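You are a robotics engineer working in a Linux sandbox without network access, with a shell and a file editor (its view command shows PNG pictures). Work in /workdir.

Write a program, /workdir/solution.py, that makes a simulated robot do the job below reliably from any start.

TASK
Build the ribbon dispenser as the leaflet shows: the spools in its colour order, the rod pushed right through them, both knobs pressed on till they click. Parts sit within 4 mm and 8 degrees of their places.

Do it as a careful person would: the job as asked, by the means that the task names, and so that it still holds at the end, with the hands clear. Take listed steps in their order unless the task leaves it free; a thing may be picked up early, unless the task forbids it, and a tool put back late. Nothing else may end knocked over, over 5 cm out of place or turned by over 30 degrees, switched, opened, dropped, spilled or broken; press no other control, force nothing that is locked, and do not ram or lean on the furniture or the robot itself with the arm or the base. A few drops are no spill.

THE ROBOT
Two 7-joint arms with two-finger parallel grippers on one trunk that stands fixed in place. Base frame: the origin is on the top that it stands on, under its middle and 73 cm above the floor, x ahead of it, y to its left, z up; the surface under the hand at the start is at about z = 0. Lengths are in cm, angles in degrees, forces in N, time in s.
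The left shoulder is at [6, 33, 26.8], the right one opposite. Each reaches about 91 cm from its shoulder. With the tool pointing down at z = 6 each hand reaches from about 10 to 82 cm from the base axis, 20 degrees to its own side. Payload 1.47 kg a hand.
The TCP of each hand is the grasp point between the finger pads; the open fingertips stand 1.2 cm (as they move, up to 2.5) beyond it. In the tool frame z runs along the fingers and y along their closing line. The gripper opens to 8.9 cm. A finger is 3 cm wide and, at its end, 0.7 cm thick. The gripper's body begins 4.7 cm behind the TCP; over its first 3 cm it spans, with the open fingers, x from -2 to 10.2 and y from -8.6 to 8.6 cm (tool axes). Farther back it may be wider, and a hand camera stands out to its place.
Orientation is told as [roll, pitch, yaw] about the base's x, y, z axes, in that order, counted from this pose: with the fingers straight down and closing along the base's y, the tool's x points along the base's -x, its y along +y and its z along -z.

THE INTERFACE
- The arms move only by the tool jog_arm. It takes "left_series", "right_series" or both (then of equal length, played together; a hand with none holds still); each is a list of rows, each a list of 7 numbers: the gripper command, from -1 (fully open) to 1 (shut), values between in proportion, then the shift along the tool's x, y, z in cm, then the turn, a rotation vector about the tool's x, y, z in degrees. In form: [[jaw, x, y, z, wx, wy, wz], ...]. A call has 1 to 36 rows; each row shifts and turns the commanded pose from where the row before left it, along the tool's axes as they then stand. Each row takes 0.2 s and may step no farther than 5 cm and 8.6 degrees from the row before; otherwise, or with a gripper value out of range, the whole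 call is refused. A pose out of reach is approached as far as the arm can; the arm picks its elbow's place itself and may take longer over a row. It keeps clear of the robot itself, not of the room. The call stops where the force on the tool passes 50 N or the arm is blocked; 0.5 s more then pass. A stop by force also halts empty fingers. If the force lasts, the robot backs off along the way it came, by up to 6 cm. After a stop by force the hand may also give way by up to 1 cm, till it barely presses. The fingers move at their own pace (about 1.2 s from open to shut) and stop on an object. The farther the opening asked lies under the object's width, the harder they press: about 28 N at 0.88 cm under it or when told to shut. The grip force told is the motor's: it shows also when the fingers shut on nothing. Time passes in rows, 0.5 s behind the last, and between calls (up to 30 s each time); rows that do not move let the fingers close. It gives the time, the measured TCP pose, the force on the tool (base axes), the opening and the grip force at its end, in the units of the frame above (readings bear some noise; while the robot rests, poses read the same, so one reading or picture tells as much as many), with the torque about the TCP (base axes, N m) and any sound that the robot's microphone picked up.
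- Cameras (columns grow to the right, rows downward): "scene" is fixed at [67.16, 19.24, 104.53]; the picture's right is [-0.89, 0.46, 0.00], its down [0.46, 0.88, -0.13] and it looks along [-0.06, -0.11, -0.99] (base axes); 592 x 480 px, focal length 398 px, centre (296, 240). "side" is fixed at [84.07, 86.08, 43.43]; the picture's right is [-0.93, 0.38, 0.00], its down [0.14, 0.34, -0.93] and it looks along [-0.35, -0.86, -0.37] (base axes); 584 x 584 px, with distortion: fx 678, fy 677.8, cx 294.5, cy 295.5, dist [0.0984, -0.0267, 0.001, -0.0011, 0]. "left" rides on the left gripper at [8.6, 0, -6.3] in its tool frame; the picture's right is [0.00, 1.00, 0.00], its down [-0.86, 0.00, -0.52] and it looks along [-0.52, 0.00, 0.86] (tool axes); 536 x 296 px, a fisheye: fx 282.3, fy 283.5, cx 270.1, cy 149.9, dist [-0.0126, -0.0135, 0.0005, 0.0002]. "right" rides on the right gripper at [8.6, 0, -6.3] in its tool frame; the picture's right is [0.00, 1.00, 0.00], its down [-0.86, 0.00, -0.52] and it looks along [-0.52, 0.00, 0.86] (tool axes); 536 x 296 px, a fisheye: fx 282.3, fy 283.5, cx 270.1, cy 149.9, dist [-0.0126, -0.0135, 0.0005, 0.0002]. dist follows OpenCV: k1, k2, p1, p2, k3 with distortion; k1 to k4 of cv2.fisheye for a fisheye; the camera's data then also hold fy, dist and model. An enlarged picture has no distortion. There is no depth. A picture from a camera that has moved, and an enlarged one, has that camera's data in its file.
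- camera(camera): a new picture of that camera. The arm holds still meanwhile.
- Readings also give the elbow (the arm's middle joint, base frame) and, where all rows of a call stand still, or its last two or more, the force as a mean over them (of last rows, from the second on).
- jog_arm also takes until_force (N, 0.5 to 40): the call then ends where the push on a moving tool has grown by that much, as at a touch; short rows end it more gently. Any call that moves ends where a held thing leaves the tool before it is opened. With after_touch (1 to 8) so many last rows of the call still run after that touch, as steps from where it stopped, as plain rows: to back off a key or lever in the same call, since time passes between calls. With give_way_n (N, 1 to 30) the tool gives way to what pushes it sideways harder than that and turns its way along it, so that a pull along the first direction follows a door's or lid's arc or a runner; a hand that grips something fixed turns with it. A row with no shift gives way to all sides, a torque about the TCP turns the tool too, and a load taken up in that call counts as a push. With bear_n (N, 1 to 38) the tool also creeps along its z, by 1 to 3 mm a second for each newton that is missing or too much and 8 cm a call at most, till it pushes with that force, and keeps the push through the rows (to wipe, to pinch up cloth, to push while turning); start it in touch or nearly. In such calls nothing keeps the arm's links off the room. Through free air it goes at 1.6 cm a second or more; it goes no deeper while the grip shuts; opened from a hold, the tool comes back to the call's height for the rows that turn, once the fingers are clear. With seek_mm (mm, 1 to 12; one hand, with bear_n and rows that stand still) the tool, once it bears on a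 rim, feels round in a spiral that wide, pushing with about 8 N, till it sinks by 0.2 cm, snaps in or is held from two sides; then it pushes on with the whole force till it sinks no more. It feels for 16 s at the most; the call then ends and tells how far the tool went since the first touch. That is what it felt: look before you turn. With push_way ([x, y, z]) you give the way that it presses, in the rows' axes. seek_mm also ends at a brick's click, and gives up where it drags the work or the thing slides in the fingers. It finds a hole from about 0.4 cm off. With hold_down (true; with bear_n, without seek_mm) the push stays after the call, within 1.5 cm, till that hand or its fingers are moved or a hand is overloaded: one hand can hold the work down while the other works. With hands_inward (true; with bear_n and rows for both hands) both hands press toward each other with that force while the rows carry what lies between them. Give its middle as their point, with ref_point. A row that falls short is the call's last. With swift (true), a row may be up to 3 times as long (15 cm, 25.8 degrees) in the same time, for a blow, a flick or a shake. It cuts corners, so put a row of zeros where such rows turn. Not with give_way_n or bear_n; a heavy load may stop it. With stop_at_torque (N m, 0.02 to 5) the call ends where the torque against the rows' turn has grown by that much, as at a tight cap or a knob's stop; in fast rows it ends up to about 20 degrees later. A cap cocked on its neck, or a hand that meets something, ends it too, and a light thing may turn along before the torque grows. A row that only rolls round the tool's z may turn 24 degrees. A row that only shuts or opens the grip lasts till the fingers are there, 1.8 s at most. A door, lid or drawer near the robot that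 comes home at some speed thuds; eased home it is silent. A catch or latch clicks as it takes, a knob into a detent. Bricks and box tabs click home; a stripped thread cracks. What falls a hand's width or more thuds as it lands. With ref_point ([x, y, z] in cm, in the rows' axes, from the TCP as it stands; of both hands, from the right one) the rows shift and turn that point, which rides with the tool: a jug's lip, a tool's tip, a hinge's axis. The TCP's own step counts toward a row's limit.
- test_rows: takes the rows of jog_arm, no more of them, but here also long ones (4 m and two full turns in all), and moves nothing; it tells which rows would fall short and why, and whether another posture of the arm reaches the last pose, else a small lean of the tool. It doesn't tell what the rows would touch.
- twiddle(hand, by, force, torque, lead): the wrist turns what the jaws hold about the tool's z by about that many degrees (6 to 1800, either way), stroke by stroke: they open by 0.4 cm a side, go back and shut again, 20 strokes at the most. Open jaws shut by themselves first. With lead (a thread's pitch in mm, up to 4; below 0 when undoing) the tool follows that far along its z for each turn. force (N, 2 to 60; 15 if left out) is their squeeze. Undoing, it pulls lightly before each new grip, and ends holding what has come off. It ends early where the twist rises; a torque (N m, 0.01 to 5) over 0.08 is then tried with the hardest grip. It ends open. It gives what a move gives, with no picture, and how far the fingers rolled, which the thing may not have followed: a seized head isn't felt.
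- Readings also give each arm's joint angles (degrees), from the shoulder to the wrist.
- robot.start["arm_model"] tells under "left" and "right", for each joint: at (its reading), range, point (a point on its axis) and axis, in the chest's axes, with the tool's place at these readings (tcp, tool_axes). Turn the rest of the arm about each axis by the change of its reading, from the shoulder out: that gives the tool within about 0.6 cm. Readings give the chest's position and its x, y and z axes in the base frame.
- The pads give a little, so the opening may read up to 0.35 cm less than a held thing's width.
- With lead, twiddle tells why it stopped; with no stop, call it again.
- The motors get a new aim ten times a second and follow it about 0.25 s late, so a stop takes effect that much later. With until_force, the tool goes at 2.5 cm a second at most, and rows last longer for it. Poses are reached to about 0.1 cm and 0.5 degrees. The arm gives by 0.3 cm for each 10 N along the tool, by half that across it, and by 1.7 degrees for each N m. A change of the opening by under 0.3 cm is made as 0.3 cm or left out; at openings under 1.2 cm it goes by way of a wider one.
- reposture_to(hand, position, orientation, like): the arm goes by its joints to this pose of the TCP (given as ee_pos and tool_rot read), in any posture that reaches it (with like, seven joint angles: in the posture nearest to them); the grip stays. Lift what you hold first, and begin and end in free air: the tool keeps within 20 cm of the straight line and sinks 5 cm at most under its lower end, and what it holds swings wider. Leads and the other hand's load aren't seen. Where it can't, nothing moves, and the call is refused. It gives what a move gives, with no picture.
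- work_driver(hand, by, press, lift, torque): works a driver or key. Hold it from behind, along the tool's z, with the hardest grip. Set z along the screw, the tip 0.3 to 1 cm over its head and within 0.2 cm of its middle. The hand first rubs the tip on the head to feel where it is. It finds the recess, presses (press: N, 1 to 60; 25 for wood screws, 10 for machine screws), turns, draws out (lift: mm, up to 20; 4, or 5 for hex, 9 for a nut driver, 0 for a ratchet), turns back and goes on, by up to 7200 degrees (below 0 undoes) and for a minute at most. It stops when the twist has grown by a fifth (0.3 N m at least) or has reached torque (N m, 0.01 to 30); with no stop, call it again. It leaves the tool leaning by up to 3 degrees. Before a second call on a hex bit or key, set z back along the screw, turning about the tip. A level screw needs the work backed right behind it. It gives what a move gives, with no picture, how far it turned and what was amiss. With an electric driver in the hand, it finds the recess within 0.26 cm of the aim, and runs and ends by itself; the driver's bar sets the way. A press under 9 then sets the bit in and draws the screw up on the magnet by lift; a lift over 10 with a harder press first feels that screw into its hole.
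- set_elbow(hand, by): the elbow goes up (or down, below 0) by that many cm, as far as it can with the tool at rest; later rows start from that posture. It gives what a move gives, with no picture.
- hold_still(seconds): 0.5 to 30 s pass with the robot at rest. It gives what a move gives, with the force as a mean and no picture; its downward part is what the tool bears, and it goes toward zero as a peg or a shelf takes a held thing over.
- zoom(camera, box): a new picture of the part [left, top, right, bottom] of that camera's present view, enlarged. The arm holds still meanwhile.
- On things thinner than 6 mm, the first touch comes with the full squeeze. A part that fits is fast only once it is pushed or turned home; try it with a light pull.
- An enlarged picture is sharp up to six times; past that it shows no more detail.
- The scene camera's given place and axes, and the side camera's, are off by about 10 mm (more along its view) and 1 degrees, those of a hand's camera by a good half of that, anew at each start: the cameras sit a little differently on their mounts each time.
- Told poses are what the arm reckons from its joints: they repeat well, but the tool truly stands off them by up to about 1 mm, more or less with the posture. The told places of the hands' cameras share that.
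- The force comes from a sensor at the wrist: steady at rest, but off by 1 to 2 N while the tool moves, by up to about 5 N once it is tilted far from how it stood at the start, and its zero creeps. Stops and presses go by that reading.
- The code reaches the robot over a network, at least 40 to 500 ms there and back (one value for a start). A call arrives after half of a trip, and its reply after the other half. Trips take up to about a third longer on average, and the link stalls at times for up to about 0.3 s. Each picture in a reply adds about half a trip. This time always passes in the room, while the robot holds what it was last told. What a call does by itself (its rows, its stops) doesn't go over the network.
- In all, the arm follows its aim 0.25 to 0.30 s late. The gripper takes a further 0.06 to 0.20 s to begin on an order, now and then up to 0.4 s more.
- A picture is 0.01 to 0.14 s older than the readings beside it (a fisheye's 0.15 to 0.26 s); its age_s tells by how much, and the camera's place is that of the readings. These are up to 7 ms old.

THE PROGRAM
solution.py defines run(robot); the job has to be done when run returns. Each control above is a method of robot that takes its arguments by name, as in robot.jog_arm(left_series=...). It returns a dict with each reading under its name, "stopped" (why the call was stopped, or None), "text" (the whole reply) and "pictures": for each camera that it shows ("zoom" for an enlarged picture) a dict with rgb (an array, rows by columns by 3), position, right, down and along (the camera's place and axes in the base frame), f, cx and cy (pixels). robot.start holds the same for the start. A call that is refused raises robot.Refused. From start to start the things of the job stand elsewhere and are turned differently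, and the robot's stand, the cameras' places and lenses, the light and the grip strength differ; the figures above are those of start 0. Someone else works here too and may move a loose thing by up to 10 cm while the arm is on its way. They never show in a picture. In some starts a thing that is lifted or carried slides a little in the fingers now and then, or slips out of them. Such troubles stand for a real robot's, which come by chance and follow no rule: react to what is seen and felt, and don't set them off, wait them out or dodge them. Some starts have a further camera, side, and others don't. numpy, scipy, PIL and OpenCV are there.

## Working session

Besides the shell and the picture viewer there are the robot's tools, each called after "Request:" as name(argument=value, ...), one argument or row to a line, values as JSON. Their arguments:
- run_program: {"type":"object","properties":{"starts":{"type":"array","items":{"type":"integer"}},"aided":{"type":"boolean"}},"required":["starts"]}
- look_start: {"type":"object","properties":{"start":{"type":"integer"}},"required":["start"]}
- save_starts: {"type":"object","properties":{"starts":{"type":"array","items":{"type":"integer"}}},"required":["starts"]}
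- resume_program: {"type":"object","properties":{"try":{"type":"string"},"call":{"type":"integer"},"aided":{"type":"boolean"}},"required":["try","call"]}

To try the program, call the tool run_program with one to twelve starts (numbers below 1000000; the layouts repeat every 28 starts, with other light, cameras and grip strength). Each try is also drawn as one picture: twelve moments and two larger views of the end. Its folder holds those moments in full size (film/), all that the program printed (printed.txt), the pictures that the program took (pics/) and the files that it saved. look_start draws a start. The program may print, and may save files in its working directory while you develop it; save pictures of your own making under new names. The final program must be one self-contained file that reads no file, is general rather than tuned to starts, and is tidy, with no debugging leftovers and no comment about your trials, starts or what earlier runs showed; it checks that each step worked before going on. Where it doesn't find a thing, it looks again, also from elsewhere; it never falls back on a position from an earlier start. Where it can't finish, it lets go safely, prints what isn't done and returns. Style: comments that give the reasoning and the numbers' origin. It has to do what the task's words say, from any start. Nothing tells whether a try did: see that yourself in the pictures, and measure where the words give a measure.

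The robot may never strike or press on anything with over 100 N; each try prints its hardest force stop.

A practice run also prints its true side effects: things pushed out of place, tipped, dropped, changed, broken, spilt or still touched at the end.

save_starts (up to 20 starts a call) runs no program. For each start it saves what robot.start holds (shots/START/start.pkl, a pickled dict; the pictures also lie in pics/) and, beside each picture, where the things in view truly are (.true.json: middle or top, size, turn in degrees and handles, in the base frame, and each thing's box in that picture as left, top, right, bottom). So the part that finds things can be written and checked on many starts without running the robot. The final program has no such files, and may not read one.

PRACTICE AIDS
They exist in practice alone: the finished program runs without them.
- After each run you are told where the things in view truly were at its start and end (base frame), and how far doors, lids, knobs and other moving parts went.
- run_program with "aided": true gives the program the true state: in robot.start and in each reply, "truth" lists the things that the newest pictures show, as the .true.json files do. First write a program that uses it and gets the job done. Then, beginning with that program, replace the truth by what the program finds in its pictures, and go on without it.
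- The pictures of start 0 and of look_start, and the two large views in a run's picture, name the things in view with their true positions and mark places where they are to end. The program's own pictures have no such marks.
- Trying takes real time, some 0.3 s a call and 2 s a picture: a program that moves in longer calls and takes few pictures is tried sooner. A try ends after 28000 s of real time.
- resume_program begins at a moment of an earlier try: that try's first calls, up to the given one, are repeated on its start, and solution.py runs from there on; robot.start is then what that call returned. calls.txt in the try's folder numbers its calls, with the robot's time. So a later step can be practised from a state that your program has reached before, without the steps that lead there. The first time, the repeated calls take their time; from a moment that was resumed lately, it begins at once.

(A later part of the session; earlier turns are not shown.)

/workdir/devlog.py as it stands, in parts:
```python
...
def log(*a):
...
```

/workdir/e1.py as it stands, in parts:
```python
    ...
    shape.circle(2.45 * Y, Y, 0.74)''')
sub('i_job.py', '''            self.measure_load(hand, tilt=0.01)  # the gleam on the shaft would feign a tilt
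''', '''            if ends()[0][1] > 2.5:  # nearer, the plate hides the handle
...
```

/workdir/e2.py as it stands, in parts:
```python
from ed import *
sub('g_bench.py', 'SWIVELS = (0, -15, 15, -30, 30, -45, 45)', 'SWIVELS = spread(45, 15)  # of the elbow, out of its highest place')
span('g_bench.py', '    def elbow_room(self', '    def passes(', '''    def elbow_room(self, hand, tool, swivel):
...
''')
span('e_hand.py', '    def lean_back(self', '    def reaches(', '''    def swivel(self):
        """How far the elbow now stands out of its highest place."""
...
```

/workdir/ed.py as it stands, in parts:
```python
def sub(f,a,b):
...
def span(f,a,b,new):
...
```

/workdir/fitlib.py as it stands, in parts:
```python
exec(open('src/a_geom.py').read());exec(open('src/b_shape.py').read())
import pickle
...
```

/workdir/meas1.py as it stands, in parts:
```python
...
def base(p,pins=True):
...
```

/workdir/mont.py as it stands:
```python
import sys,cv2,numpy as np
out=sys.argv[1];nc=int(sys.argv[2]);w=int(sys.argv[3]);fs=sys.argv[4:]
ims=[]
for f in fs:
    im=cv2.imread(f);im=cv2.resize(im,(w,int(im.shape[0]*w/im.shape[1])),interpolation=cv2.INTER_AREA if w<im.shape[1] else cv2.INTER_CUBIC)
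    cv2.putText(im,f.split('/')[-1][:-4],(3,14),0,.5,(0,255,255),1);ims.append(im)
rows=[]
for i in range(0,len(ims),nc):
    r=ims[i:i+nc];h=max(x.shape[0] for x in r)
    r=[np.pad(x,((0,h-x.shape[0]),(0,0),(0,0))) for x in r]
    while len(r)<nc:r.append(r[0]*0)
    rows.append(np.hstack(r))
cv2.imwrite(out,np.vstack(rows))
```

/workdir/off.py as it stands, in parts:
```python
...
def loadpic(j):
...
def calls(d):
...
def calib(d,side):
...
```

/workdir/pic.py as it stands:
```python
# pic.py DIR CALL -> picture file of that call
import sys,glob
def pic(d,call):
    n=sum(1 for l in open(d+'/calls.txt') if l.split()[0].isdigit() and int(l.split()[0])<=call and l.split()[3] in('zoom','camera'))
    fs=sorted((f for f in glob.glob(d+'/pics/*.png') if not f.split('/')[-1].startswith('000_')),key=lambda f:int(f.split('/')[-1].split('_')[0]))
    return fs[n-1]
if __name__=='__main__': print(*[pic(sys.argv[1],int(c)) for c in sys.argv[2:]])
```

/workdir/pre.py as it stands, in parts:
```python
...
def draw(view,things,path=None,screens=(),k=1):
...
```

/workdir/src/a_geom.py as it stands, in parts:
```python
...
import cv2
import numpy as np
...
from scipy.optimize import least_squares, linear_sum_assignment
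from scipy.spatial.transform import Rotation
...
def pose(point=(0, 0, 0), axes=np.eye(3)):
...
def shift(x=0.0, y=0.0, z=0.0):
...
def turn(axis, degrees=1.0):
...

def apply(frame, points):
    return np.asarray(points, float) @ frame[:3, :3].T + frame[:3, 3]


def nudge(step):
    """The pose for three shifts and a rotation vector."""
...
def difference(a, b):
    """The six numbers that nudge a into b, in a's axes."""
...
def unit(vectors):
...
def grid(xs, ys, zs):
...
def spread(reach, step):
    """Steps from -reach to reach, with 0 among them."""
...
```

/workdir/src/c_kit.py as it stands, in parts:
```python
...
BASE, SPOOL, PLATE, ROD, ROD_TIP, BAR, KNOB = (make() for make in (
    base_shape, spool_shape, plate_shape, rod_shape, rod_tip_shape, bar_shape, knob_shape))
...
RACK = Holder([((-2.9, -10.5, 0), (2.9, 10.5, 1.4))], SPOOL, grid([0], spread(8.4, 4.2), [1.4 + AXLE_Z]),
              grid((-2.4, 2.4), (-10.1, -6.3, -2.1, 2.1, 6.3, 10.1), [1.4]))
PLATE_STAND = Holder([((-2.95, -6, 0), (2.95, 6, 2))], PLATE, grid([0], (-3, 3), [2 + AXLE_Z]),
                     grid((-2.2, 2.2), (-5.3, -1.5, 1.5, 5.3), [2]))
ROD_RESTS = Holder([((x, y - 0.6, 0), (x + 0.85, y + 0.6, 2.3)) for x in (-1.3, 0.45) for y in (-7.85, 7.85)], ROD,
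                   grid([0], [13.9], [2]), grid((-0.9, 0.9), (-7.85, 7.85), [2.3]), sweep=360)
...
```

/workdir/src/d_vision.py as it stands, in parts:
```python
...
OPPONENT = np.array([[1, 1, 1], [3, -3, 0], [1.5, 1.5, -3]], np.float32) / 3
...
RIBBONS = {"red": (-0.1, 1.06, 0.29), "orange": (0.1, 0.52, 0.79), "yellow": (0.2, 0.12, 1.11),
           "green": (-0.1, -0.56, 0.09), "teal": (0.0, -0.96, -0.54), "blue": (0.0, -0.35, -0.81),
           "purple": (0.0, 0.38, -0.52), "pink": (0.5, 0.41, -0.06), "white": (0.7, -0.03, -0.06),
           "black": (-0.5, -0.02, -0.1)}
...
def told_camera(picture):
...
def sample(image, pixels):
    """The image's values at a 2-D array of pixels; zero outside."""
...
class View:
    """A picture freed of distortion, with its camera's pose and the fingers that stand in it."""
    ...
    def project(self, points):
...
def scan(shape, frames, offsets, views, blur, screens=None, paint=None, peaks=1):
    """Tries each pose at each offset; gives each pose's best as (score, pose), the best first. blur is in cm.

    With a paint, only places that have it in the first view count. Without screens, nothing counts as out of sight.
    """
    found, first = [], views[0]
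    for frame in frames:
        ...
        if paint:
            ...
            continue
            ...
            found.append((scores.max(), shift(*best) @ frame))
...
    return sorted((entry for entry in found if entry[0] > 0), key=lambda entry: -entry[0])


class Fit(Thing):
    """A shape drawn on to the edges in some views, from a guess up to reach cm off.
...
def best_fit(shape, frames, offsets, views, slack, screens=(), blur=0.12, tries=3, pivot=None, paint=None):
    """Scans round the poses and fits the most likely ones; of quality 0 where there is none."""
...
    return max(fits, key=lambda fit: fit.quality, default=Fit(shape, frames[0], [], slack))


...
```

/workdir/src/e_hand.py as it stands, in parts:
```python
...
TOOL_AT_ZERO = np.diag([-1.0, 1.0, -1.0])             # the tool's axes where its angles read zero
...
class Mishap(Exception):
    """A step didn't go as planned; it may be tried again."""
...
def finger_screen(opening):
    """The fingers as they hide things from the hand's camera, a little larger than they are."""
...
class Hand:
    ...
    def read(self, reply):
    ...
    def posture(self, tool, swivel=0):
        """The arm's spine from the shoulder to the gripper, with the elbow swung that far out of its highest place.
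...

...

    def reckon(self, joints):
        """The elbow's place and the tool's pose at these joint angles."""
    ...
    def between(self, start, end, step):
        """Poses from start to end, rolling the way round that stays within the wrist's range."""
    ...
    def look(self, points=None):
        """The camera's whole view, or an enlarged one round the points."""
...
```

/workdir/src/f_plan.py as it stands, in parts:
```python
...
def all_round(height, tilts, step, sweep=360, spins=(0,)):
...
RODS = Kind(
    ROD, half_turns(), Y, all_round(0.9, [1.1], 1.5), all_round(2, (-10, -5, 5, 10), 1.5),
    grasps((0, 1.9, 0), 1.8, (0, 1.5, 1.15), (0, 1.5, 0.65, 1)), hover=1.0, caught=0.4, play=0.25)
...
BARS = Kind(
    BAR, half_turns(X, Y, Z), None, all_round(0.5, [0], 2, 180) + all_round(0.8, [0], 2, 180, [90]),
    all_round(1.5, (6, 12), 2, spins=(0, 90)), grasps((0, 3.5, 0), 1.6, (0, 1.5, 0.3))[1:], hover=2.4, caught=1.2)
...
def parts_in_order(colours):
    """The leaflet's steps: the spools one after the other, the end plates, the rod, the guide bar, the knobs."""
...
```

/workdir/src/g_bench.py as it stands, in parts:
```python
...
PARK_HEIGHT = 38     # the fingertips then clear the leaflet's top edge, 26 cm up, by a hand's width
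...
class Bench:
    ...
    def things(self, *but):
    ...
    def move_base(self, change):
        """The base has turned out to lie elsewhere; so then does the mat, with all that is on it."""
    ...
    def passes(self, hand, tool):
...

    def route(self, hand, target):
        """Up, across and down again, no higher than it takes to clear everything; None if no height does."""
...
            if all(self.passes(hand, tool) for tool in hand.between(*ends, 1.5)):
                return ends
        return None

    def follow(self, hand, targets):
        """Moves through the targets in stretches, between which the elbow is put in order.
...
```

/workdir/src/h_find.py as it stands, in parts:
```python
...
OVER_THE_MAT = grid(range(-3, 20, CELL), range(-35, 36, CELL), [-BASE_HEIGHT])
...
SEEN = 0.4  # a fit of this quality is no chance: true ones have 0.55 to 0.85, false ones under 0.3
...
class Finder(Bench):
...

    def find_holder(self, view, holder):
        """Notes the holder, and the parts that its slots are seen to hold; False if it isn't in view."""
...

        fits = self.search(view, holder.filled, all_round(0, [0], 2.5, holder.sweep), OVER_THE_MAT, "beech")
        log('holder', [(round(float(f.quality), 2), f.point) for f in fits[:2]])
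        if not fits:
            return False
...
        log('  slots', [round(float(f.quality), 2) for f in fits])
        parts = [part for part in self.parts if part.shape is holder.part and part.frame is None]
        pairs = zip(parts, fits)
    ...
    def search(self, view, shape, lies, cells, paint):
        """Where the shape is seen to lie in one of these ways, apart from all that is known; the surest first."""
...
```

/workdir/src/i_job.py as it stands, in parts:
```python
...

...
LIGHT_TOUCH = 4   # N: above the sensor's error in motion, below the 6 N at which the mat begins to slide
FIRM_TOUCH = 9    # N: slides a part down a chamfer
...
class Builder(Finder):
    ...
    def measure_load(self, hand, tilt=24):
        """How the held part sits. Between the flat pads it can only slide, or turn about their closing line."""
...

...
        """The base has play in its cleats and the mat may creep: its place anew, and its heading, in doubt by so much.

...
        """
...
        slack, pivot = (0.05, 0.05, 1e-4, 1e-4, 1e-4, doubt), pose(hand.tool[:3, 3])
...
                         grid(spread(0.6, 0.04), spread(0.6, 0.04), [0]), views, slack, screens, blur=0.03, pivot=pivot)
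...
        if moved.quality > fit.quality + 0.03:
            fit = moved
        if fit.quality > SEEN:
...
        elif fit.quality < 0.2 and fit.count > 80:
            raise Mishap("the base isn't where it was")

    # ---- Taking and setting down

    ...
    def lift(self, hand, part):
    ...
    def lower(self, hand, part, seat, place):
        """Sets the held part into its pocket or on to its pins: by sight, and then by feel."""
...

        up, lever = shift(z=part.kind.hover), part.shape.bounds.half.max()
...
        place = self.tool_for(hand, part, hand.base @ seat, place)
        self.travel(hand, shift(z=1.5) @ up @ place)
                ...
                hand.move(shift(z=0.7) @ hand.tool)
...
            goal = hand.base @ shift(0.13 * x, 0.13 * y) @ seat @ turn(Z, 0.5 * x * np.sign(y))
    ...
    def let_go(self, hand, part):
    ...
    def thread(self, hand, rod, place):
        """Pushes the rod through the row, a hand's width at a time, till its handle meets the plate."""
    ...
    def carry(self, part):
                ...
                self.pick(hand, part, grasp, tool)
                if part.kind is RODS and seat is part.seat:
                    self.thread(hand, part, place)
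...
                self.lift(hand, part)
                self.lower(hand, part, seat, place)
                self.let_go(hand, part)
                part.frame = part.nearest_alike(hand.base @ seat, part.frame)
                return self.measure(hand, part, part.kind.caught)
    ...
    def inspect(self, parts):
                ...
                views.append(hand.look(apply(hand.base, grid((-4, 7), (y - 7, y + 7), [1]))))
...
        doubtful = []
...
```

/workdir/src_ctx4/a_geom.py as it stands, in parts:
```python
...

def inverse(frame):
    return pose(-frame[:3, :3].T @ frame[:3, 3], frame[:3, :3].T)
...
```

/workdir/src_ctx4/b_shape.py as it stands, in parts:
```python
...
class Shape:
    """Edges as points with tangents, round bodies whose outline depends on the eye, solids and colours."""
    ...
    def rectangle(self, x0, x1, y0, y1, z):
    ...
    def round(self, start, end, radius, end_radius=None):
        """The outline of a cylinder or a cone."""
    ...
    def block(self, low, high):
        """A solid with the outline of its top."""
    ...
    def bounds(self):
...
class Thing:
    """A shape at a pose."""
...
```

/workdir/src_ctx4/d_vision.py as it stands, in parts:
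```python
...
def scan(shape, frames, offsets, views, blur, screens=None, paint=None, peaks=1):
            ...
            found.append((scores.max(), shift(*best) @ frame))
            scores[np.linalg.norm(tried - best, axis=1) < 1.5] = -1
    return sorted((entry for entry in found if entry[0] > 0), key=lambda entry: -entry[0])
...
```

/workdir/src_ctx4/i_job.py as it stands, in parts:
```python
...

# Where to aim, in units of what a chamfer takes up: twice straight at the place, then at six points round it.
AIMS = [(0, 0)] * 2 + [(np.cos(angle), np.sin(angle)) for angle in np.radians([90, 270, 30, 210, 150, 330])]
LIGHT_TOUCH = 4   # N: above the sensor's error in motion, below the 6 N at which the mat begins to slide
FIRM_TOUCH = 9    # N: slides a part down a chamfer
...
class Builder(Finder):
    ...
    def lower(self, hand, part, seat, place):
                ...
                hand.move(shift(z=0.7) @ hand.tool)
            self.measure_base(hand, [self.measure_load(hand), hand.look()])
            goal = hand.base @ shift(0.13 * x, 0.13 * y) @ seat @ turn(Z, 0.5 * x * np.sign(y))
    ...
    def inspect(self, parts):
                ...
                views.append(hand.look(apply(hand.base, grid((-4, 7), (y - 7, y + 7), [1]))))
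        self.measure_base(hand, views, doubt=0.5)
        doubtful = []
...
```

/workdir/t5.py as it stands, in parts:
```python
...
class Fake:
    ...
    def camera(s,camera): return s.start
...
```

View /workdir/v/k.png

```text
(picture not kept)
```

```bash
cd /workdir && python3 - <<'EOF'
exec(open('pre.py').read())
B=shift(51,-21,3)@turn(Z,45.1)
for i in range(36):
    fit=shift(.01,0)@B; B=fit@inverse(B)@B
    if i%5==0: print(i,abs(np.linalg.det(B)-1))
EOF
cat > e3.py <<'EOF'
from ed import *
span('a_geom.py','def inverse(frame):','def apply(','')
sub('a_geom.py','''import numpy as np
''','''import numpy as np
from numpy.linalg import inv as inverse
''')
# several peaks
sub('d_vision.py','scores[np.linalg.norm(tried - best, axis=1) < 1.5] = -1','scores[np.linalg.norm(tried - best, axis=1) < 6 * blur] = -1')
sub('d_vision.py','''    fits = [Fit(shape, frame, views, slack, screens, 2 * blur, pivot)
            for _, frame in scan(shape, frames, offsets, views, blur, screens, paint)[:tries]]
''','''    likely = scan(shape, frames, offsets, views, blur, screens, paint, peaks=max(tries // len(frames), 1))
    fits = [Fit(shape, frame, views, slack, screens, 2 * blur, pivot) for _, frame in likely[:tries]]
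''')
# route
span('g_bench.py','    def route(self','    def follow(','''    def route(self, hand, target):
        """Up, across and down again, no higher than it takes to clear everything; None if no height does."""
        for height in np.arange(min(hand.tool[2, 3], target[2, 3]), PARK_HEIGHT + 5):
            ends = [hand.raised(tool, height) for tool in (hand.tool, target)]
            if all(self.passes(hand, tool) for tool in hand.between(*ends, 1.5)):
                return ends
        return None

''')
sub('e_hand.py','''    def reckon(self, joints):''','''    def raised(self, tool, height):
        """The pose lifted to that height at least, and drawn in where that takes it out of reach."""
        tool = shift(z=max(height - tool[2, 3], 0)) @ tool
        nearer = (pose(step * unit((self.shoulder - tool[:3, 3]) * (1, 1, 0))) @ tool for step in range(20))
        return next((tool for tool in nearer if self.posture(tool) is not None), tool)

    def reckon(self, joints):''')
# holders: by their slots
span('h_find.py','    def find_holder(self','        parts = [part for part in self.parts if part.shape is holder.part','''    def find_holder(self, view, holder):
        """Notes the holder, and the parts that its slots are seen to hold; False if it isn't in view."""
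        def contents(block):
            slots = [Thing(holder.part, block.frame @ pose(slot)) for slot in holder.slots]
            return [Fit(slot.shape, slot.frame, [view], (0.1, 0.1, 0.02, 0.3, 0.3, 1),
                        [*self.things(), block, *[other for other in slots if other is not slot]]) for slot in slots]

        fits = self.search(view, holder.filled, all_round(0, [0], 2.5, holder.sweep), OVER_THE_MAT, "beech")
        log('holder', [(round(float(f.quality), 2), f.point) for f in fits[:2]])
        if not fits:
            return False
        # A rack fits nearly as well one slot farther on, but then an end slot is empty.
        self.holders.append(max((Thing(holder.shape, fit.frame) for fit in fits),
                                key=lambda block: sum(fit.quality for fit in contents(block))))
        fits = [fit for fit in contents(self.holders[-1]) if fit.quality > SEEN]
        log('  slots', [round(float(f.quality), 2) for f in fits])
''')
# landmark
span('i_job.py','    def measure_base(self','    # ---- Taking and','''    def measure_base(self, hand, views, mark, doubt=0.02):
        """The base has play in its cleats and the mat may creep: its place anew, and its heading, in doubt by so much.

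        The mark is what is looked for: the base itself, or a part that sits on it without play.
        """
        screens = self.things(mark) + ([Thing(hand.load.shape, hand.tool @ hand.load.frame)] if hand.load else [])
        slack, pivot = (0.05, 0.05, 1e-4, 1e-4, 1e-4, doubt), pose(hand.tool[:3, 3])
        guess = hand.base @ inverse(self.base.frame) @ mark.frame
        fit = Fit(mark.shape, guess, views, slack, screens, 0.07, pivot)
        moved = best_fit(mark.shape, [pivot @ turn(Z, spin) @ inverse(pivot) @ guess for spin in spread(2 * doubt, 0.25)],
                         grid(spread(0.6, 0.04), spread(0.6, 0.04), [0]), views, slack, screens, blur=0.03, pivot=pivot)
        log(' base', fit.quality, fit.count, difference(guess, fit.frame)[[0, 1, 5]], moved.quality, difference(guess, moved.frame)[[0, 1, 5]])
        if moved.quality > fit.quality + 0.03:
            fit = moved
        if fit.quality > SEEN:
            self.move_base(fit.frame @ inverse(guess))
        elif fit.quality < 0.2 and fit.count > 80:
            raise Mishap("the base isn't where it was")

''')
sub('i_job.py','''        up, lever = shift(z=part.kind.hover), part.shape.bounds.half.max()
''','''        up, lever = shift(z=part.kind.hover), part.shape.bounds.half.max()
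        mark = next((other for other in self.parts if other.kind is BARS and other.done), self.base)  # it hides the base
''')
sub('i_job.py','self.measure_base(hand, [self.measure_load(hand), hand.look()])','self.measure_base(hand, [self.measure_load(hand), hand.look()], mark)')
sub('i_job.py','self.measure_base(hand, views, doubt=0.5)','self.measure_base(hand, views, self.base, doubt=0.5)')
sub('i_job.py','''# Where to aim, in units of what a chamfer takes up: twice straight at the place, then at six points round it.
AIMS = [(0, 0)] * 2 + [(np.cos(angle), np.sin(angle)) for angle in np.radians([90, 270, 30, 210, 150, 330])]
''','''# Where to aim, in units of what a chamfer takes up: twice straight at the place, then at two rings round it.
AIMS = [(0, 0)] * 2 + [(radius * np.cos(angle), radius * np.sin(angle)) for radius, first in ((1, 90), (2, 0))
                       for angle in np.radians(first + np.array([0, 180, 60, 240, 120, 300]))]
''')
sub('i_job.py','''                if part.kind is RODS and seat is part.seat:
                    self.thread(hand, part, place)
                else:
                    self.lift(hand, part)
                    self.lower(hand, part, seat, place)
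                self.let_go(hand, part)
''','''                if part.kind is RODS and seat is part.seat:
                    self.thread(hand, part, place)
                    return self.let_go(hand, part)
                self.lift(hand, part)
                self.lower(hand, part, seat, place)
                self.let_go(hand, part)
''')
EOF
python3 e3.py && cat >> devlog.py <<'EOF'
_B = []
_init0 = Builder.__init__
def _init(self, robot):
    _init0(self, robot); _B.append(self)
Builder.__init__ = _init
_VF = open('views.pkl', 'wb')
def dump_state(b):
    return dict(base=b.base.frame, leaflet=[t.frame for t in b.leaflet], scene_fix=b.scene_fix, away=[h.side for h in b.away],
                holders=[([RACK.shape, PLATE_STAND.shape, ROD_RESTS.shape].index(h.shape), h.frame) for h in b.holders],
                parts=[(p.frame, p.home, p.done) for p in b.parts],
                hands=[dict(base=h.base, mount=h.mount, told_mount=h.told_mount, grey=h.grey, opening=h.opening, tool=h.tool, width=h.width,
                            load=h.load and ([SPOOL, PLATE, ROD, BAR, KNOB].index(h.load.shape), h.load.frame)) for h in b.hands])
_look0 = Hand.look
def _look(self, points=None):
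    v = _look0(self, points)
    pickle.dump((self.robot.n, self.side, dump_state(_B[0])), _VF); _VF.flush()
    return v
Hand.look = _look
EOF
./build.sh devlog.py; grep -v "hardest\|repostured\|   press\|eased" runs/018_start1016/log.txt | grep "==\|down\|pressed\|top\|inspect" | cut -c1-110 | tail -90
```

```text
0 4.440892098500626e-16
5 1.438849039914203e-13
10 3.496714029438408e-11
15 8.496988224138136e-09
20 2.064770233012325e-06
25 0.0005018645405003852
30 0.1296665397549137
35 7360621306911.716
== red spool 0 call 82 t 130.6
 down True -0.01 [-0.02  0.    0.02  0.   -0.32  0.01] [ 0.3 -0.3  0.7]
== orange spool 0 call 102 t 192.4
 down True -0.06 [-0.05  0.04  0.06  0.    0.04  0.16] [-0.1  0.3  0.1]
== yellow spool 0 call 126 t 237.4
 down True 0.03 [ 0.03  0.01 -0.02 -0.   -0.17  0.14] [ 0.4 -0.5  0.1]
== green spool 0 call 153 t 284.5
 down True -0.03 [ 0.02  0.01  0.03 -0.2   0.06  0.02] [-0.1  0.4  0.2]
== teal spool 0 call 177 t 327.6
 down True -0.01 [ 0.01  0.03  0.01 -0.   -0.3   0.11] [ 0.2 -0.4  0.3]
== blue spool 0 call 202 t 371.9
 down True -0.1 [-0.02  0.01  0.1   0.2   0.17 -0.06] [0.  0.  0.4]
== purple spool 0 call 225 t 414.6
 down True 0.01 [ 0.02  0.03  0.    0.   -0.41  0.02] [ 0.2 -0.3  0.8]
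== pink spool 0 call 250 t 461.6
 down True -0.05 [-0.08  0.02  0.06 -0.2   0.21 -0.07] [-0.3  0.2  0.1]
== white spool 0 call 274 t 505.2
 down True 0.0 [ 0.01  0.01 -0.   -0.2   0.1  -0.05] [ 0.2 -0.4  0.2]
== black spool 0 call 300 t 555.2
 down True -0.03 [ 0.02  0.05  0.03  0.1   0.18 -0.15] [-0.3 -0.3 -0.3]
== first end plate 0 call 325 t 599.7
 down True -0.03 [ 0.03 -0.04  0.03 -0.05  0.04 -0.08] [ 0.3 -0.3  0.8]
== second end plate 0 call 350 t 645.1
 down True -0.03 [ 0.02 -0.01  0.04 -0.18 -0.17  0.  ] [0.6 0.1 0.4]
 inspect red spool 0.53 280 ((0.0891008624667859), (0.02922881043602832))
 inspect orange spool 0.51 345 ((0.0936938048271069), (0.008048304941630668))
 inspect yellow spool 0.56 456 ((0.10064155729123832), (0.04662587804273155))
 inspect green spool 0.73 515 ((0.12955810574241564), (0.02662981924152774))
 inspect teal spool 0.74 693 ((0.09071620158191439), (0.00827452762293479))
 inspect blue spool 0.62 689 ((0.07810397575110793), (0.0048988295987699715))
 inspect purple spool 0.57 570 ((0.050605942817261565), (-0.009251167208714328))
 inspect pink spool 0.74 450 ((0.14869029505630646), (0.05268357434246784))
 inspect white spool 0.72 343 ((0.15674592277691612), (0.004304529964357595))
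 inspect black spool 0.52 279 ((0.060724220559189405), (0.008586943793936541))
 inspect first end plate 0.78 148 ((0.03472260081660219), (0.03950563901605797))
 inspect second end plate 0.7 148 ((0.08317728047600978), (0.047711282272302924))
== rod 0 call 388 t 714.1
== rod 1 call 438 t 829.2
 inspect rod 0.65 86 ((0.1177182233580054), (-0.05489956158668896))
== guide bar 0 call 471 t 885.6
 down True 0.08 [ 0.04  0.   -0.07  0.17 -0.02  0.12] [-0.1 -0.5  0.4]
 top -0.01 [ 0.3 -0.4 -0.5]
 top -0.02 0
== first knob 0 call 507 t 947.8
 down True 0.86 [ 0.03  0.02 -0.86 -0.09 -0.31 -0.16] [-0.4 -0.2  0.3]
 pressed 0.87
 down True 0.84 [ 0.04  0.09 -0.84  0.11  0.14  0.34] [-0.8  0.   0.2]
 pressed 0.85
 down True 0.1 [ 0.04  0.06 -0.1   0.12 -0.12 -0.16] [-0.9 -1.5  0.5]
 top 0.18 [ 0.  -0.3  0.7]
 top 0.06 1
== second knob 0 call 579 t 1053.4
 down True 0.84 [ 0.02 -0.03 -0.84  0.08  0.07 -0.16] [-0.6 -0.2  0. ]
 pressed 0.86
 down True 0.83 [ 0.03 -0.   -0.83 -0.05 -0.01  0.34] [-0.3 -0.2  0. ]
 pressed 0.83
 down True 0.85 [ 0.09  0.02 -0.85 -0.05 -0.04 -0.16] [-0.6 -0.1  0. ]
 pressed 0.83
 down True 0.83 [ 0.06 -0.06 -0.83 -0.08 -0.07 -0.16] [-0.5 -0.1 -0.3]
 pressed 0.84
 down True 0.85 [ 0.08 -0.02 -0.84  0.22  0.26  0.34] [-0.7 -0.1 -0.1]
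 pressed 0.83
 down True 0.07 [ 0.06 -0.04 -0.07  0.03 -0.1  -0.36] [-0.6  0.2 -0.1]
 top 0.18 [-0.4 -0.1  0.1]
 top 0.06 1
 inspect red spool 0.53 274 ((0.0721683790160274), (0.05776794285562481))
 inspect orange spool 0.54 334 ((0.12414068589234409), (-0.04150750960799687))
 inspect yellow spool 0.53 446 ((0.10525189548674156), (-0.03659666924008409))
 inspect green spool 0.6 523 ((0.1337739533255012), (-0.002809612372936421))
 inspect teal spool 0.67 693 ((0.08228572784374502), (0.03272138591942575))
 inspect blue spool 0.58 690 ((0.07118803818901512), (0.0022573695119012527))
 inspect purple spool 0.56 563 ((0.08622022847775022), (-0.01105677058196708))
 inspect pink spool 0.58 441 ((0.08308893590594459), (-0.013374168073358117))
 inspect white spool 0.72 344 ((0.16616347764058423), (0.029630525055938328))
 inspect black spool 0.55 271 ((0.09394412107310035), (-0.03740905513091253))
 inspect first end plate 0.71 142 ((0.06468325760147633), (0.040433304062471365))
 inspect second end plate 0.77 141 ((0.09829258150059111), (0.06514354273703571))
 inspect rod 0.64 87 ((0.09445165478049859), (-0.045937989951595704))
 inspect guide bar 0.92 192 ((0.2062127839665683), (0.02036272522222582))
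 inspect first knob 0.9 116 ((0.16477711560271108), (-0.005858630958883282))
 inspect second knob 0.91 115 ((0.1960723624775246), (0.00435391828630749))
```

Request:
save_starts(
  starts=[1015,1016,1034,1037],
)

```text
shots/1015: start.pkl, pics/000_scene.true.json, pics/000_right.true.json, pics/000_left.true.json, pics/000_side.true.json
shots/1016: start.pkl, pics/000_scene.true.json, pics/000_right.true.json, pics/000_left.true.json, pics/000_side.true.json
shots/1034: start.pkl, pics/000_scene.true.json, pics/000_right.true.json, pics/000_left.true.json, pics/000_side.true.json
shots/1037: start.pkl, pics/000_scene.true.json, pics/000_right.true.json, pics/000_left.true.json, pics/000_side.true.json
```

```bash
cd /workdir && for s in 1015 1016 1037; do echo $s; grep -v "hardest\|repostured\|   press\|eased" runs/018_start$s/log.txt | sed -n '/== second end plate/,$p' | grep "==\|down\| base\|measure guide\|inspect guide\|inspect.*plate" | cut -c1-100; done
```

```text
1015
== second end plate 0 call 347 t 582.2
 base 0.67 125 [-0.02 -0.04 -0.  ] 0.66 [-0.02 -0.04  0.  ]
 down True -0.02 [-0.   -0.02  0.02 -0.02 -0.02 -0.04] [-0.1  0.1  0. ]
 base 0.63 562 [-0.01 -0.01 -0.05] 0.63 [-0.01 -0.   -0.09]
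 inspect first end plate 0.83 148 ((0.09645473068442183), (0.035218795276649395))
 inspect second end plate 0.77 148 ((0.05972624270306988), (0.010114541551358158))
== rod 0 call 386 t 645.1
== rod 1 call 434 t 742.6
 base 0.58 542 [ 0.01 -0.06  0.06] 0.58 [ 0.01 -0.07  0.08]
== guide bar 0 call 463 t 789.4
measure guide bar 0.95 [59.99 -2.03  1.62] [0.09 0.29 0.   0.04 0.   0.14]
 base 0.59 188 [-0.02 -0.01  0.  ] 0.46 [-0.2 -0.6  0. ]
 down True 0.03 [ 0.03  0.01 -0.    0.01  0.27 -0.02] [-0.1 -0.1  0.2]
measure guide bar 0.84 [46.3  -2.09  4.11] [ 0.04  0.04 -0.01 -0.02  0.    0.17]
== first knob 0 call 499 t 846.8
 base 0.62 219 [-0.    0.01  0.  ] 0.62 [-0.    0.01  0.  ]
 down True 0.12 [-0.06 -0.02 -0.12 -0.06  0.14  0.24] [0.6 0.1 0. ]
== second knob 0 call 541 t 915.3
 base 0.65 239 [-0.06  0.04 -0.  ] 0.65 [-0.06  0.04 -0.  ]
 down True 0.71 [ 0.04  0.04 -0.7   0.13 -0.3   0.14] [0.4 0.4 0.2]
 base 0.63 237 [ 0.   -0.02  0.  ] 0.63 [ 0.   -0.02  0.  ]
 down True 0.73 [-0.02 -0.02 -0.73 -0.07  0.18 -0.25] [ 0.5  0.  -0.4]
 base 0.52 491 [ 0.05 -0.02  0.1 ] 0.55 [ 0.2  -0.01  0.05]
 inspect first end plate 0.75 142 ((0.11798366867740522), (0.03846206084533854))
 inspect second end plate 0.81 141 ((0.05800750527969109), (0.010500533933901046))
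 inspect guide bar 0.94 189 ((0.0464422111925052), (0.16327436559490316))
1016
== second end plate 0 call 350 t 645.1
 base 0.81 124 [ 0.02  0.02 -0.  ] 0.82 [ 0.03  0.02 -0.  ]
 down True -0.03 [ 0.02 -0.01  0.04 -0.18 -0.17  0.  ] [0.6 0.1 0.4]
 base 0.57 605 [-0.03 -0.01 -0.15] 0.61 [ 0.12 -0.01 -0.27]
 inspect first end plate 0.78 148 ((0.03472260081660219), (0.03950563901605797))
 inspect second end plate 0.7 148 ((0.08317728047600978), (0.047711282272302924))
== rod 0 call 388 t 714.1
== rod 1 call 438 t 829.2
 base 0.53 582 [ 0.   -0.03  0.13] 0.54 [-0.05 -0.02 -0.38]
== guide bar 0 call 471 t 885.6
measure guide bar 0.97 [60.02 -1.97  1.63] [-0.19  0.19 -0.    0.16 -0.04  0.12]
 base 0.63 187 [-0.01  0.01  0.  ] 0.72 [-0.1   0.01 -0.  ]
 down True 0.08 [ 0.04  0.   -0.07  0.17 -0.02  0.12] [-0.1 -0.5  0.4]
measure guide bar 0.9 [46.38 -2.03  4.14] [ 0.03  0.01  0.01 -0.01  0.    0.11]
== first knob 0 call 507 t 947.8
 base 0.53 268 [ 0.07 -0.01 -0.  ] 0.53 [ 0.07 -0.01 -0.  ]
 down True 0.86 [ 0.03  0.02 -0.86 -0.09 -0.31 -0.16] [-0.4 -0.2  0.3]
 base 0.54 260 [0.02 0.   0.  ] 0.54 [0.02 0.   0.  ]
 down True 0.84 [ 0.04  0.09 -0.84  0.11  0.14  0.34] [-0.8  0.   0.2]
 base 0.52 255 [-0.02 -0.    0.  ] 0.56 [-0.14 -0.    0.  ]
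 down True 0.1 [ 0.04  0.06 -0.1   0.12 -0.12 -0.16] [-0.9 -1.5  0.5]
== second knob 0 call 579 t 1053.4
 base 0.4 262 [0.02 0.04 0.  ] 0.48 [ 0.2   0.04 -0.  ]
 down True 0.84 [ 0.02 -0.03 -0.84  0.08  0.07 -0.16] [-0.6 -0.2  0. ]
 base 0.52 260 [-0.01  0.    0.  ] 0.52 [-0.02  0.01  0.  ]
 down True 0.83 [ 0.03 -0.   -0.83 -0.05 -0.01  0.34] [-0.3 -0.2  0. ]
 base 0.51 252 [-0.02 -0.01  0.  ] 0.55 [-0.16 -0.    0.  ]
 down True 0.85 [ 0.09  0.02 -0.85 -0.05 -0.04 -0.16] [-0.6 -0.1  0. ]
 base 0.4 253 [0.01 0.01 0.  ] 0.49 [0.17 0.   0.  ]
 down True 0.83 [ 0.06 -0.06 -0.83 -0.08 -0.07 -0.16] [-0.5 -0.1 -0.3]
 base 0.49 244 [-0.02 -0.01  0.  ] 0.56 [-0.18 -0.01  0.  ]
 down True 0.85 [ 0.08 -0.02 -0.84  0.22  0.26  0.34] [-0.7 -0.1 -0.1]
 base 0.5 257 [-0.01  0.    0.  ] 0.5 [-0.01  0.    0.  ]
 down True 0.07 [ 0.06 -0.04 -0.07  0.03 -0.1  -0.36] [-0.6  0.2 -0.1]
 base 0.39 538 [ 0.03 -0.02  0.13] 0.59 [ 0.19 -0.02  0.04]
 inspect first end plate 0.71 142 ((0.06468325760147633), (0.040433304062471365))
 inspect second end plate 0.77 141 ((0.09829258150059111), (0.06514354273703571))
 inspect guide bar 0.92 192 ((0.2062127839665683), (0.02036272522222582))
1037
== second end plate 0 call 350 t 581.4
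 base 0.65 160 [-0.01 -0.03 -0.  ] 0.77 [ 0.1  -0.04 -0.  ]
 down True -0.02 [-0.    0.03  0.02  0.06  0.16  0.02] [0.6 0.4 0.8]
 base 0.65 547 [ 0.   -0.01  0.03] 0.65 [ 0.   -0.01  0.01]
 inspect first end plate 0.83 148 ((0.048912240701817655), (-0.003432397167246748))
 inspect second end plate 0.76 148 ((0.046062230557967564), (-0.007303248838737453))
== rod 0 call 389 t 644.3
== rod 1 call 439 t 751.2
 base 0.6 510 [-0.   -0.02  0.07] 0.6 [-0.   -0.02  0.07]
== guide bar 0 call 470 t 799.2
measure guide bar 0.96 [60.1  -2.12  1.49] [ 0.19 -0.15  0.    0.09 -0.01 -0.16]
 base 0.56 115 [ 0.03 -0.01 -0.  ] 0.73 [ 0.15 -0.01 -0.  ]
 down True 1.85 [ 0.1  -0.06 -1.83  0.01 -0.09 -0.15] [-0.1 -0.4  1.2]
measure guide bar 0.91 [46.32 -2.24  4.02] [-0.2  -0.08  0.03  0.06  0.01 -0.22]
== first knob 0 call 523 t 869.1
 base 0.53 238 [ 0.02  0.03 -0.  ] 0.62 [-0.14  0.03 -0.  ]
 down True 0.79 [ 0.08  0.03 -0.78  0.02 -0.35 -0.05] [ 0.  -0.3  0.5]
 base 0.57 216 [-0.03 -0.01 -0.  ] 0.57 [ 0.12 -0.01 -0.  ]
 down True 0.62 [-0.08 -0.03 -0.62 -0.07  0.13 -0.04] [-0.1  0.1 -0.3]
== second knob 0 call 589 t 957.1
 base 0.66 210 [ 0.03 -0.02  0.  ] 0.66 [ 0.03 -0.03  0.  ]
 down True 0.63 [-0.06 -0.02 -0.62 -0.2   0.05 -0.15] [ 0.  -0.3 -0.3]
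 base 0.5 455 [0.03 0.01 0.14] 0.61 [0.18 0.01 0.07]
 inspect first end plate 0.75 142 ((0.05990778689455845), (0.044866551708369506))
 inspect second end plate 0.77 122 ((0.06172233853178445), (0.05989090257677443))
 inspect guide bar 0.95 191 ((0.230476943868889), (-0.05228688819422711))
```

```bash
cd /workdir && cat >> off.py <<'EOF'
def tool_of(q,side): return pose(q[side+'_ee_pos'],Rotation.from_euler('xyz',q[side+'_tool_rot'],degrees=True).as_matrix()@TOOL_AT_ZERO)
def exact_view(d,call):
    "needs shots/<start>"
    st=pickle.load(open('/workdir/shots/%s/start.pkl'%d.split('start')[-1],'rb'))
    p=loadpic(pic(d,call)[:-3]+'json'); r=[r for n,_,_,r in calls(d) if n==call-1][0]
    side=min(('left','right'),key=lambda s:np.linalg.norm(np.subtract(r[s+'_ee_pos'],p['position'])))
    told=inverse(tool_of(st,side))@told_camera(json.load(open(pic(d,1 if side=='left' else 2)[:-3]+'json')))
    tool=pose(r[side+'_ee_pos'],(told_camera(p)@inverse(told))[:3,:3]); m,B=calib(d,side)
    v=View(p,tool@told@nudge(m),tool,[Thing(finger_screen(round(r[side+'_width'],1)),tool)]); v.base=B; v.side=side; return v
def zoom_calls(d): return [int(l.split()[0]) for l in open(d+'/calls.txt') if l.split()[0].isdigit() and l.split()[3]=='zoom']
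EOF
cat > t8.py <<'EOF'
exec(open('off.py').read())
for s in (1016,1037,1015):
    d=f'runs/018_start{s}'
    V=[exact_view(d,c) for c in zoom_calls(d)[-3:]]
    B=V[0].base
    parts=parts_in_order(list(RIBBONS))
    for p in parts: p.frame=B@p.seat
    G=grid(spread(0.6,0.04),spread(0.6,0.04),[0]); sl=(.05,.05,1e-4,1e-4,1e-4,.5)
    OUT=Shape(.4); OUT.rectangle(-3.53,6.47,-14.5,14.5,0); OUT.solids=BASE.solids
    POC=Shape(.4); POC.sharp=BASE.sharp[4:100]; POC.solids=BASE.solids
    for name,sh,seat,but in (('base',BASE,pose(),None),('outline',OUT,pose(),None),('pockets',POC,pose(),None),('bar',BAR,parts[13].seat,parts[13])):
        f=best_fit(sh,[B@turn(Z,a)@seat for a in spread(1,.25)],G,V,sl,[p for p in parts if p is not but],blur=.03,tries=6)
        print(s,name,round(f.quality,2),f.count,difference(B,f.frame@inverse(seat))[[0,1,5]])
    B2=f.frame@inverse(seat)
    for p in parts: p.frame=B2@p.seat
    for p in parts[10:]:
        f=Fit(p.shape,p.frame,V,(.2,.2,.2,1,1,1),[q for q in parts if q is not p]+[Thing(BASE,B2)]); print('   ',p.name,round(f.quality,2),difference(p.frame,f.frame))
    if s==1016:
        for k,v in enumerate(V): draw(v,[Thing(BASE,B2)],f'v/k{k}.png',parts)
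EOF
python3 t8.py && python3 mont.py v/k.png 2 760 v/k0.png v/k1.png
```

```text
1016 base 0.59 592 [ 0.17 -0.03 -0.03]
1016 outline 0.54 125 [-0.54 -0.07  0.58]
1016 pockets 0.75 418 [ 0.16 -0.03 -0.2 ]
1016 bar 0.93 192 [-0.02 -0.04 -0.03]
    first end plate 0.73 [ 0.08  0.   -0.02 -0.14  0.02  0.06]
    second end plate 0.79 [ 0.05 -0.02 -0.02 -0.16  0.01  0.03]
    rod 0.44 [ 0.04 -0.07 -0.01  0.1  -0.   -0.11]
    guide bar 0.92 [-0.   -0.   -0.01 -0.04 -0.15  0.  ]
    first knob 0.9 [ 0.02  0.04 -0.02  0.02 -0.02 -0.  ]
    second knob 0.91 [ 0.01  0.   -0.01 -0.21 -0.01  0.  ]
1037 base 0.63 587 [ 0.18 -0.02  0.3 ]
1037 outline 0.64 161 [-0.5   0.   -0.18]
1037 pockets 0.79 412 [ 0.18 -0.02  0.28]
1037 bar 0.95 194 [-0.01 -0.07  0.17]
    first end plate 0.75 [ 0.09  0.06 -0.01 -0.13  0.    0.02]
    second end plate 0.82 [ 0.07  0.03 -0.01 -0.03  0.02  0.1 ]
    rod 0.77 [ 0.09 -0.03 -0.05  0.07 -0.   -0.03]
    guide bar 0.96 [-0.02 -0.   -0.07 -0.08 -0.11  0.03]
    first knob 0.93 [ 0.03  0.07 -0.01  0.09  0.02  0.  ]
    second knob 0.93 [ 0.    0.05 -0.03 -0.09 -0.    0.  ]
1015 base 0.56 563 [ 0.1  -0.07 -0.2 ]
1015 outline 0.78 172 [-0.04 -0.08  0.11]
1015 pockets 0.71 392 [ 0.12 -0.08  0.05]
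1015 bar 0.94 188 [-0.11 -0.07  0.13]
    first end plate 0.77 [ 0.12  0.07  0.01 -0.3   0.    0.23]
    second end plate 0.84 [ 0.1  -0.03 -0.01 -0.25 -0.01  0.1 ]
    rod 0.52 [-0.01 -0.09  0.04  0.01 -0.    0.32]
    guide bar 0.93 [ 0.05  0.02  0.13 -0.17 -0.41  0.07]
    first knob 0.9 [ 0.06  0.09  0.02  0.03 -0.01 -0.  ]
    second knob 0.9 [ 0.04 -0.01 -0.   -0.23 -0.1   0.  ]
```

View /workdir/v/k.png

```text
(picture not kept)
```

```bash
cd /workdir && cat > t9.py <<'EOF'
exec(open('off.py').read())
rows=[]
for s in (1016,1015):
    d=f'runs/018_start{s}'
    Z_=zoom_calls(d)
    ims=[]
    for c in Z_[9:14]+Z_[-2:-1]:
        v=exact_view(d,c); B=v.base
        mid=apply(inverse(B),v.eye+v.camera[:3,2]*19); e=apply(inverse(B),v.eye)
        y0=(np.clip(round(mid[1]/2.36-.5),-5,4)+.5)*2.36
        xs=np.arange(-4,7.2,.016);ys=y0+np.arange(-1.9,1.9,.016)
        P=apply(B,grid(xs,ys,[0])).reshape(len(xs),len(ys),3)
        im=np.exp(sample(v.image,v.project(P))@np.linalg.inv(OPPONENT.T))-12
        im=np.ascontiguousarray(np.clip(im*170/np.percentile(im,85),0,255).astype(np.uint8)[...,::-1])
        for x in (-3.53,-2.19,-2.07,2.07,2.19,6.47):
            r=int(round((x+4)/.016)); im[r,100:130]=(0,255,0)
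        cv2.putText(im,'%d %d %d'%(e[0],e[1]-y0,e[2]),(5,560),0,.6,(0,255,255),1)
        ims.append(im)
    rows.append(np.hstack(ims))
cv2.imwrite('v/k.png',np.vstack(rows))
EOF
python3 t9.py
```

```text
(no output)
```

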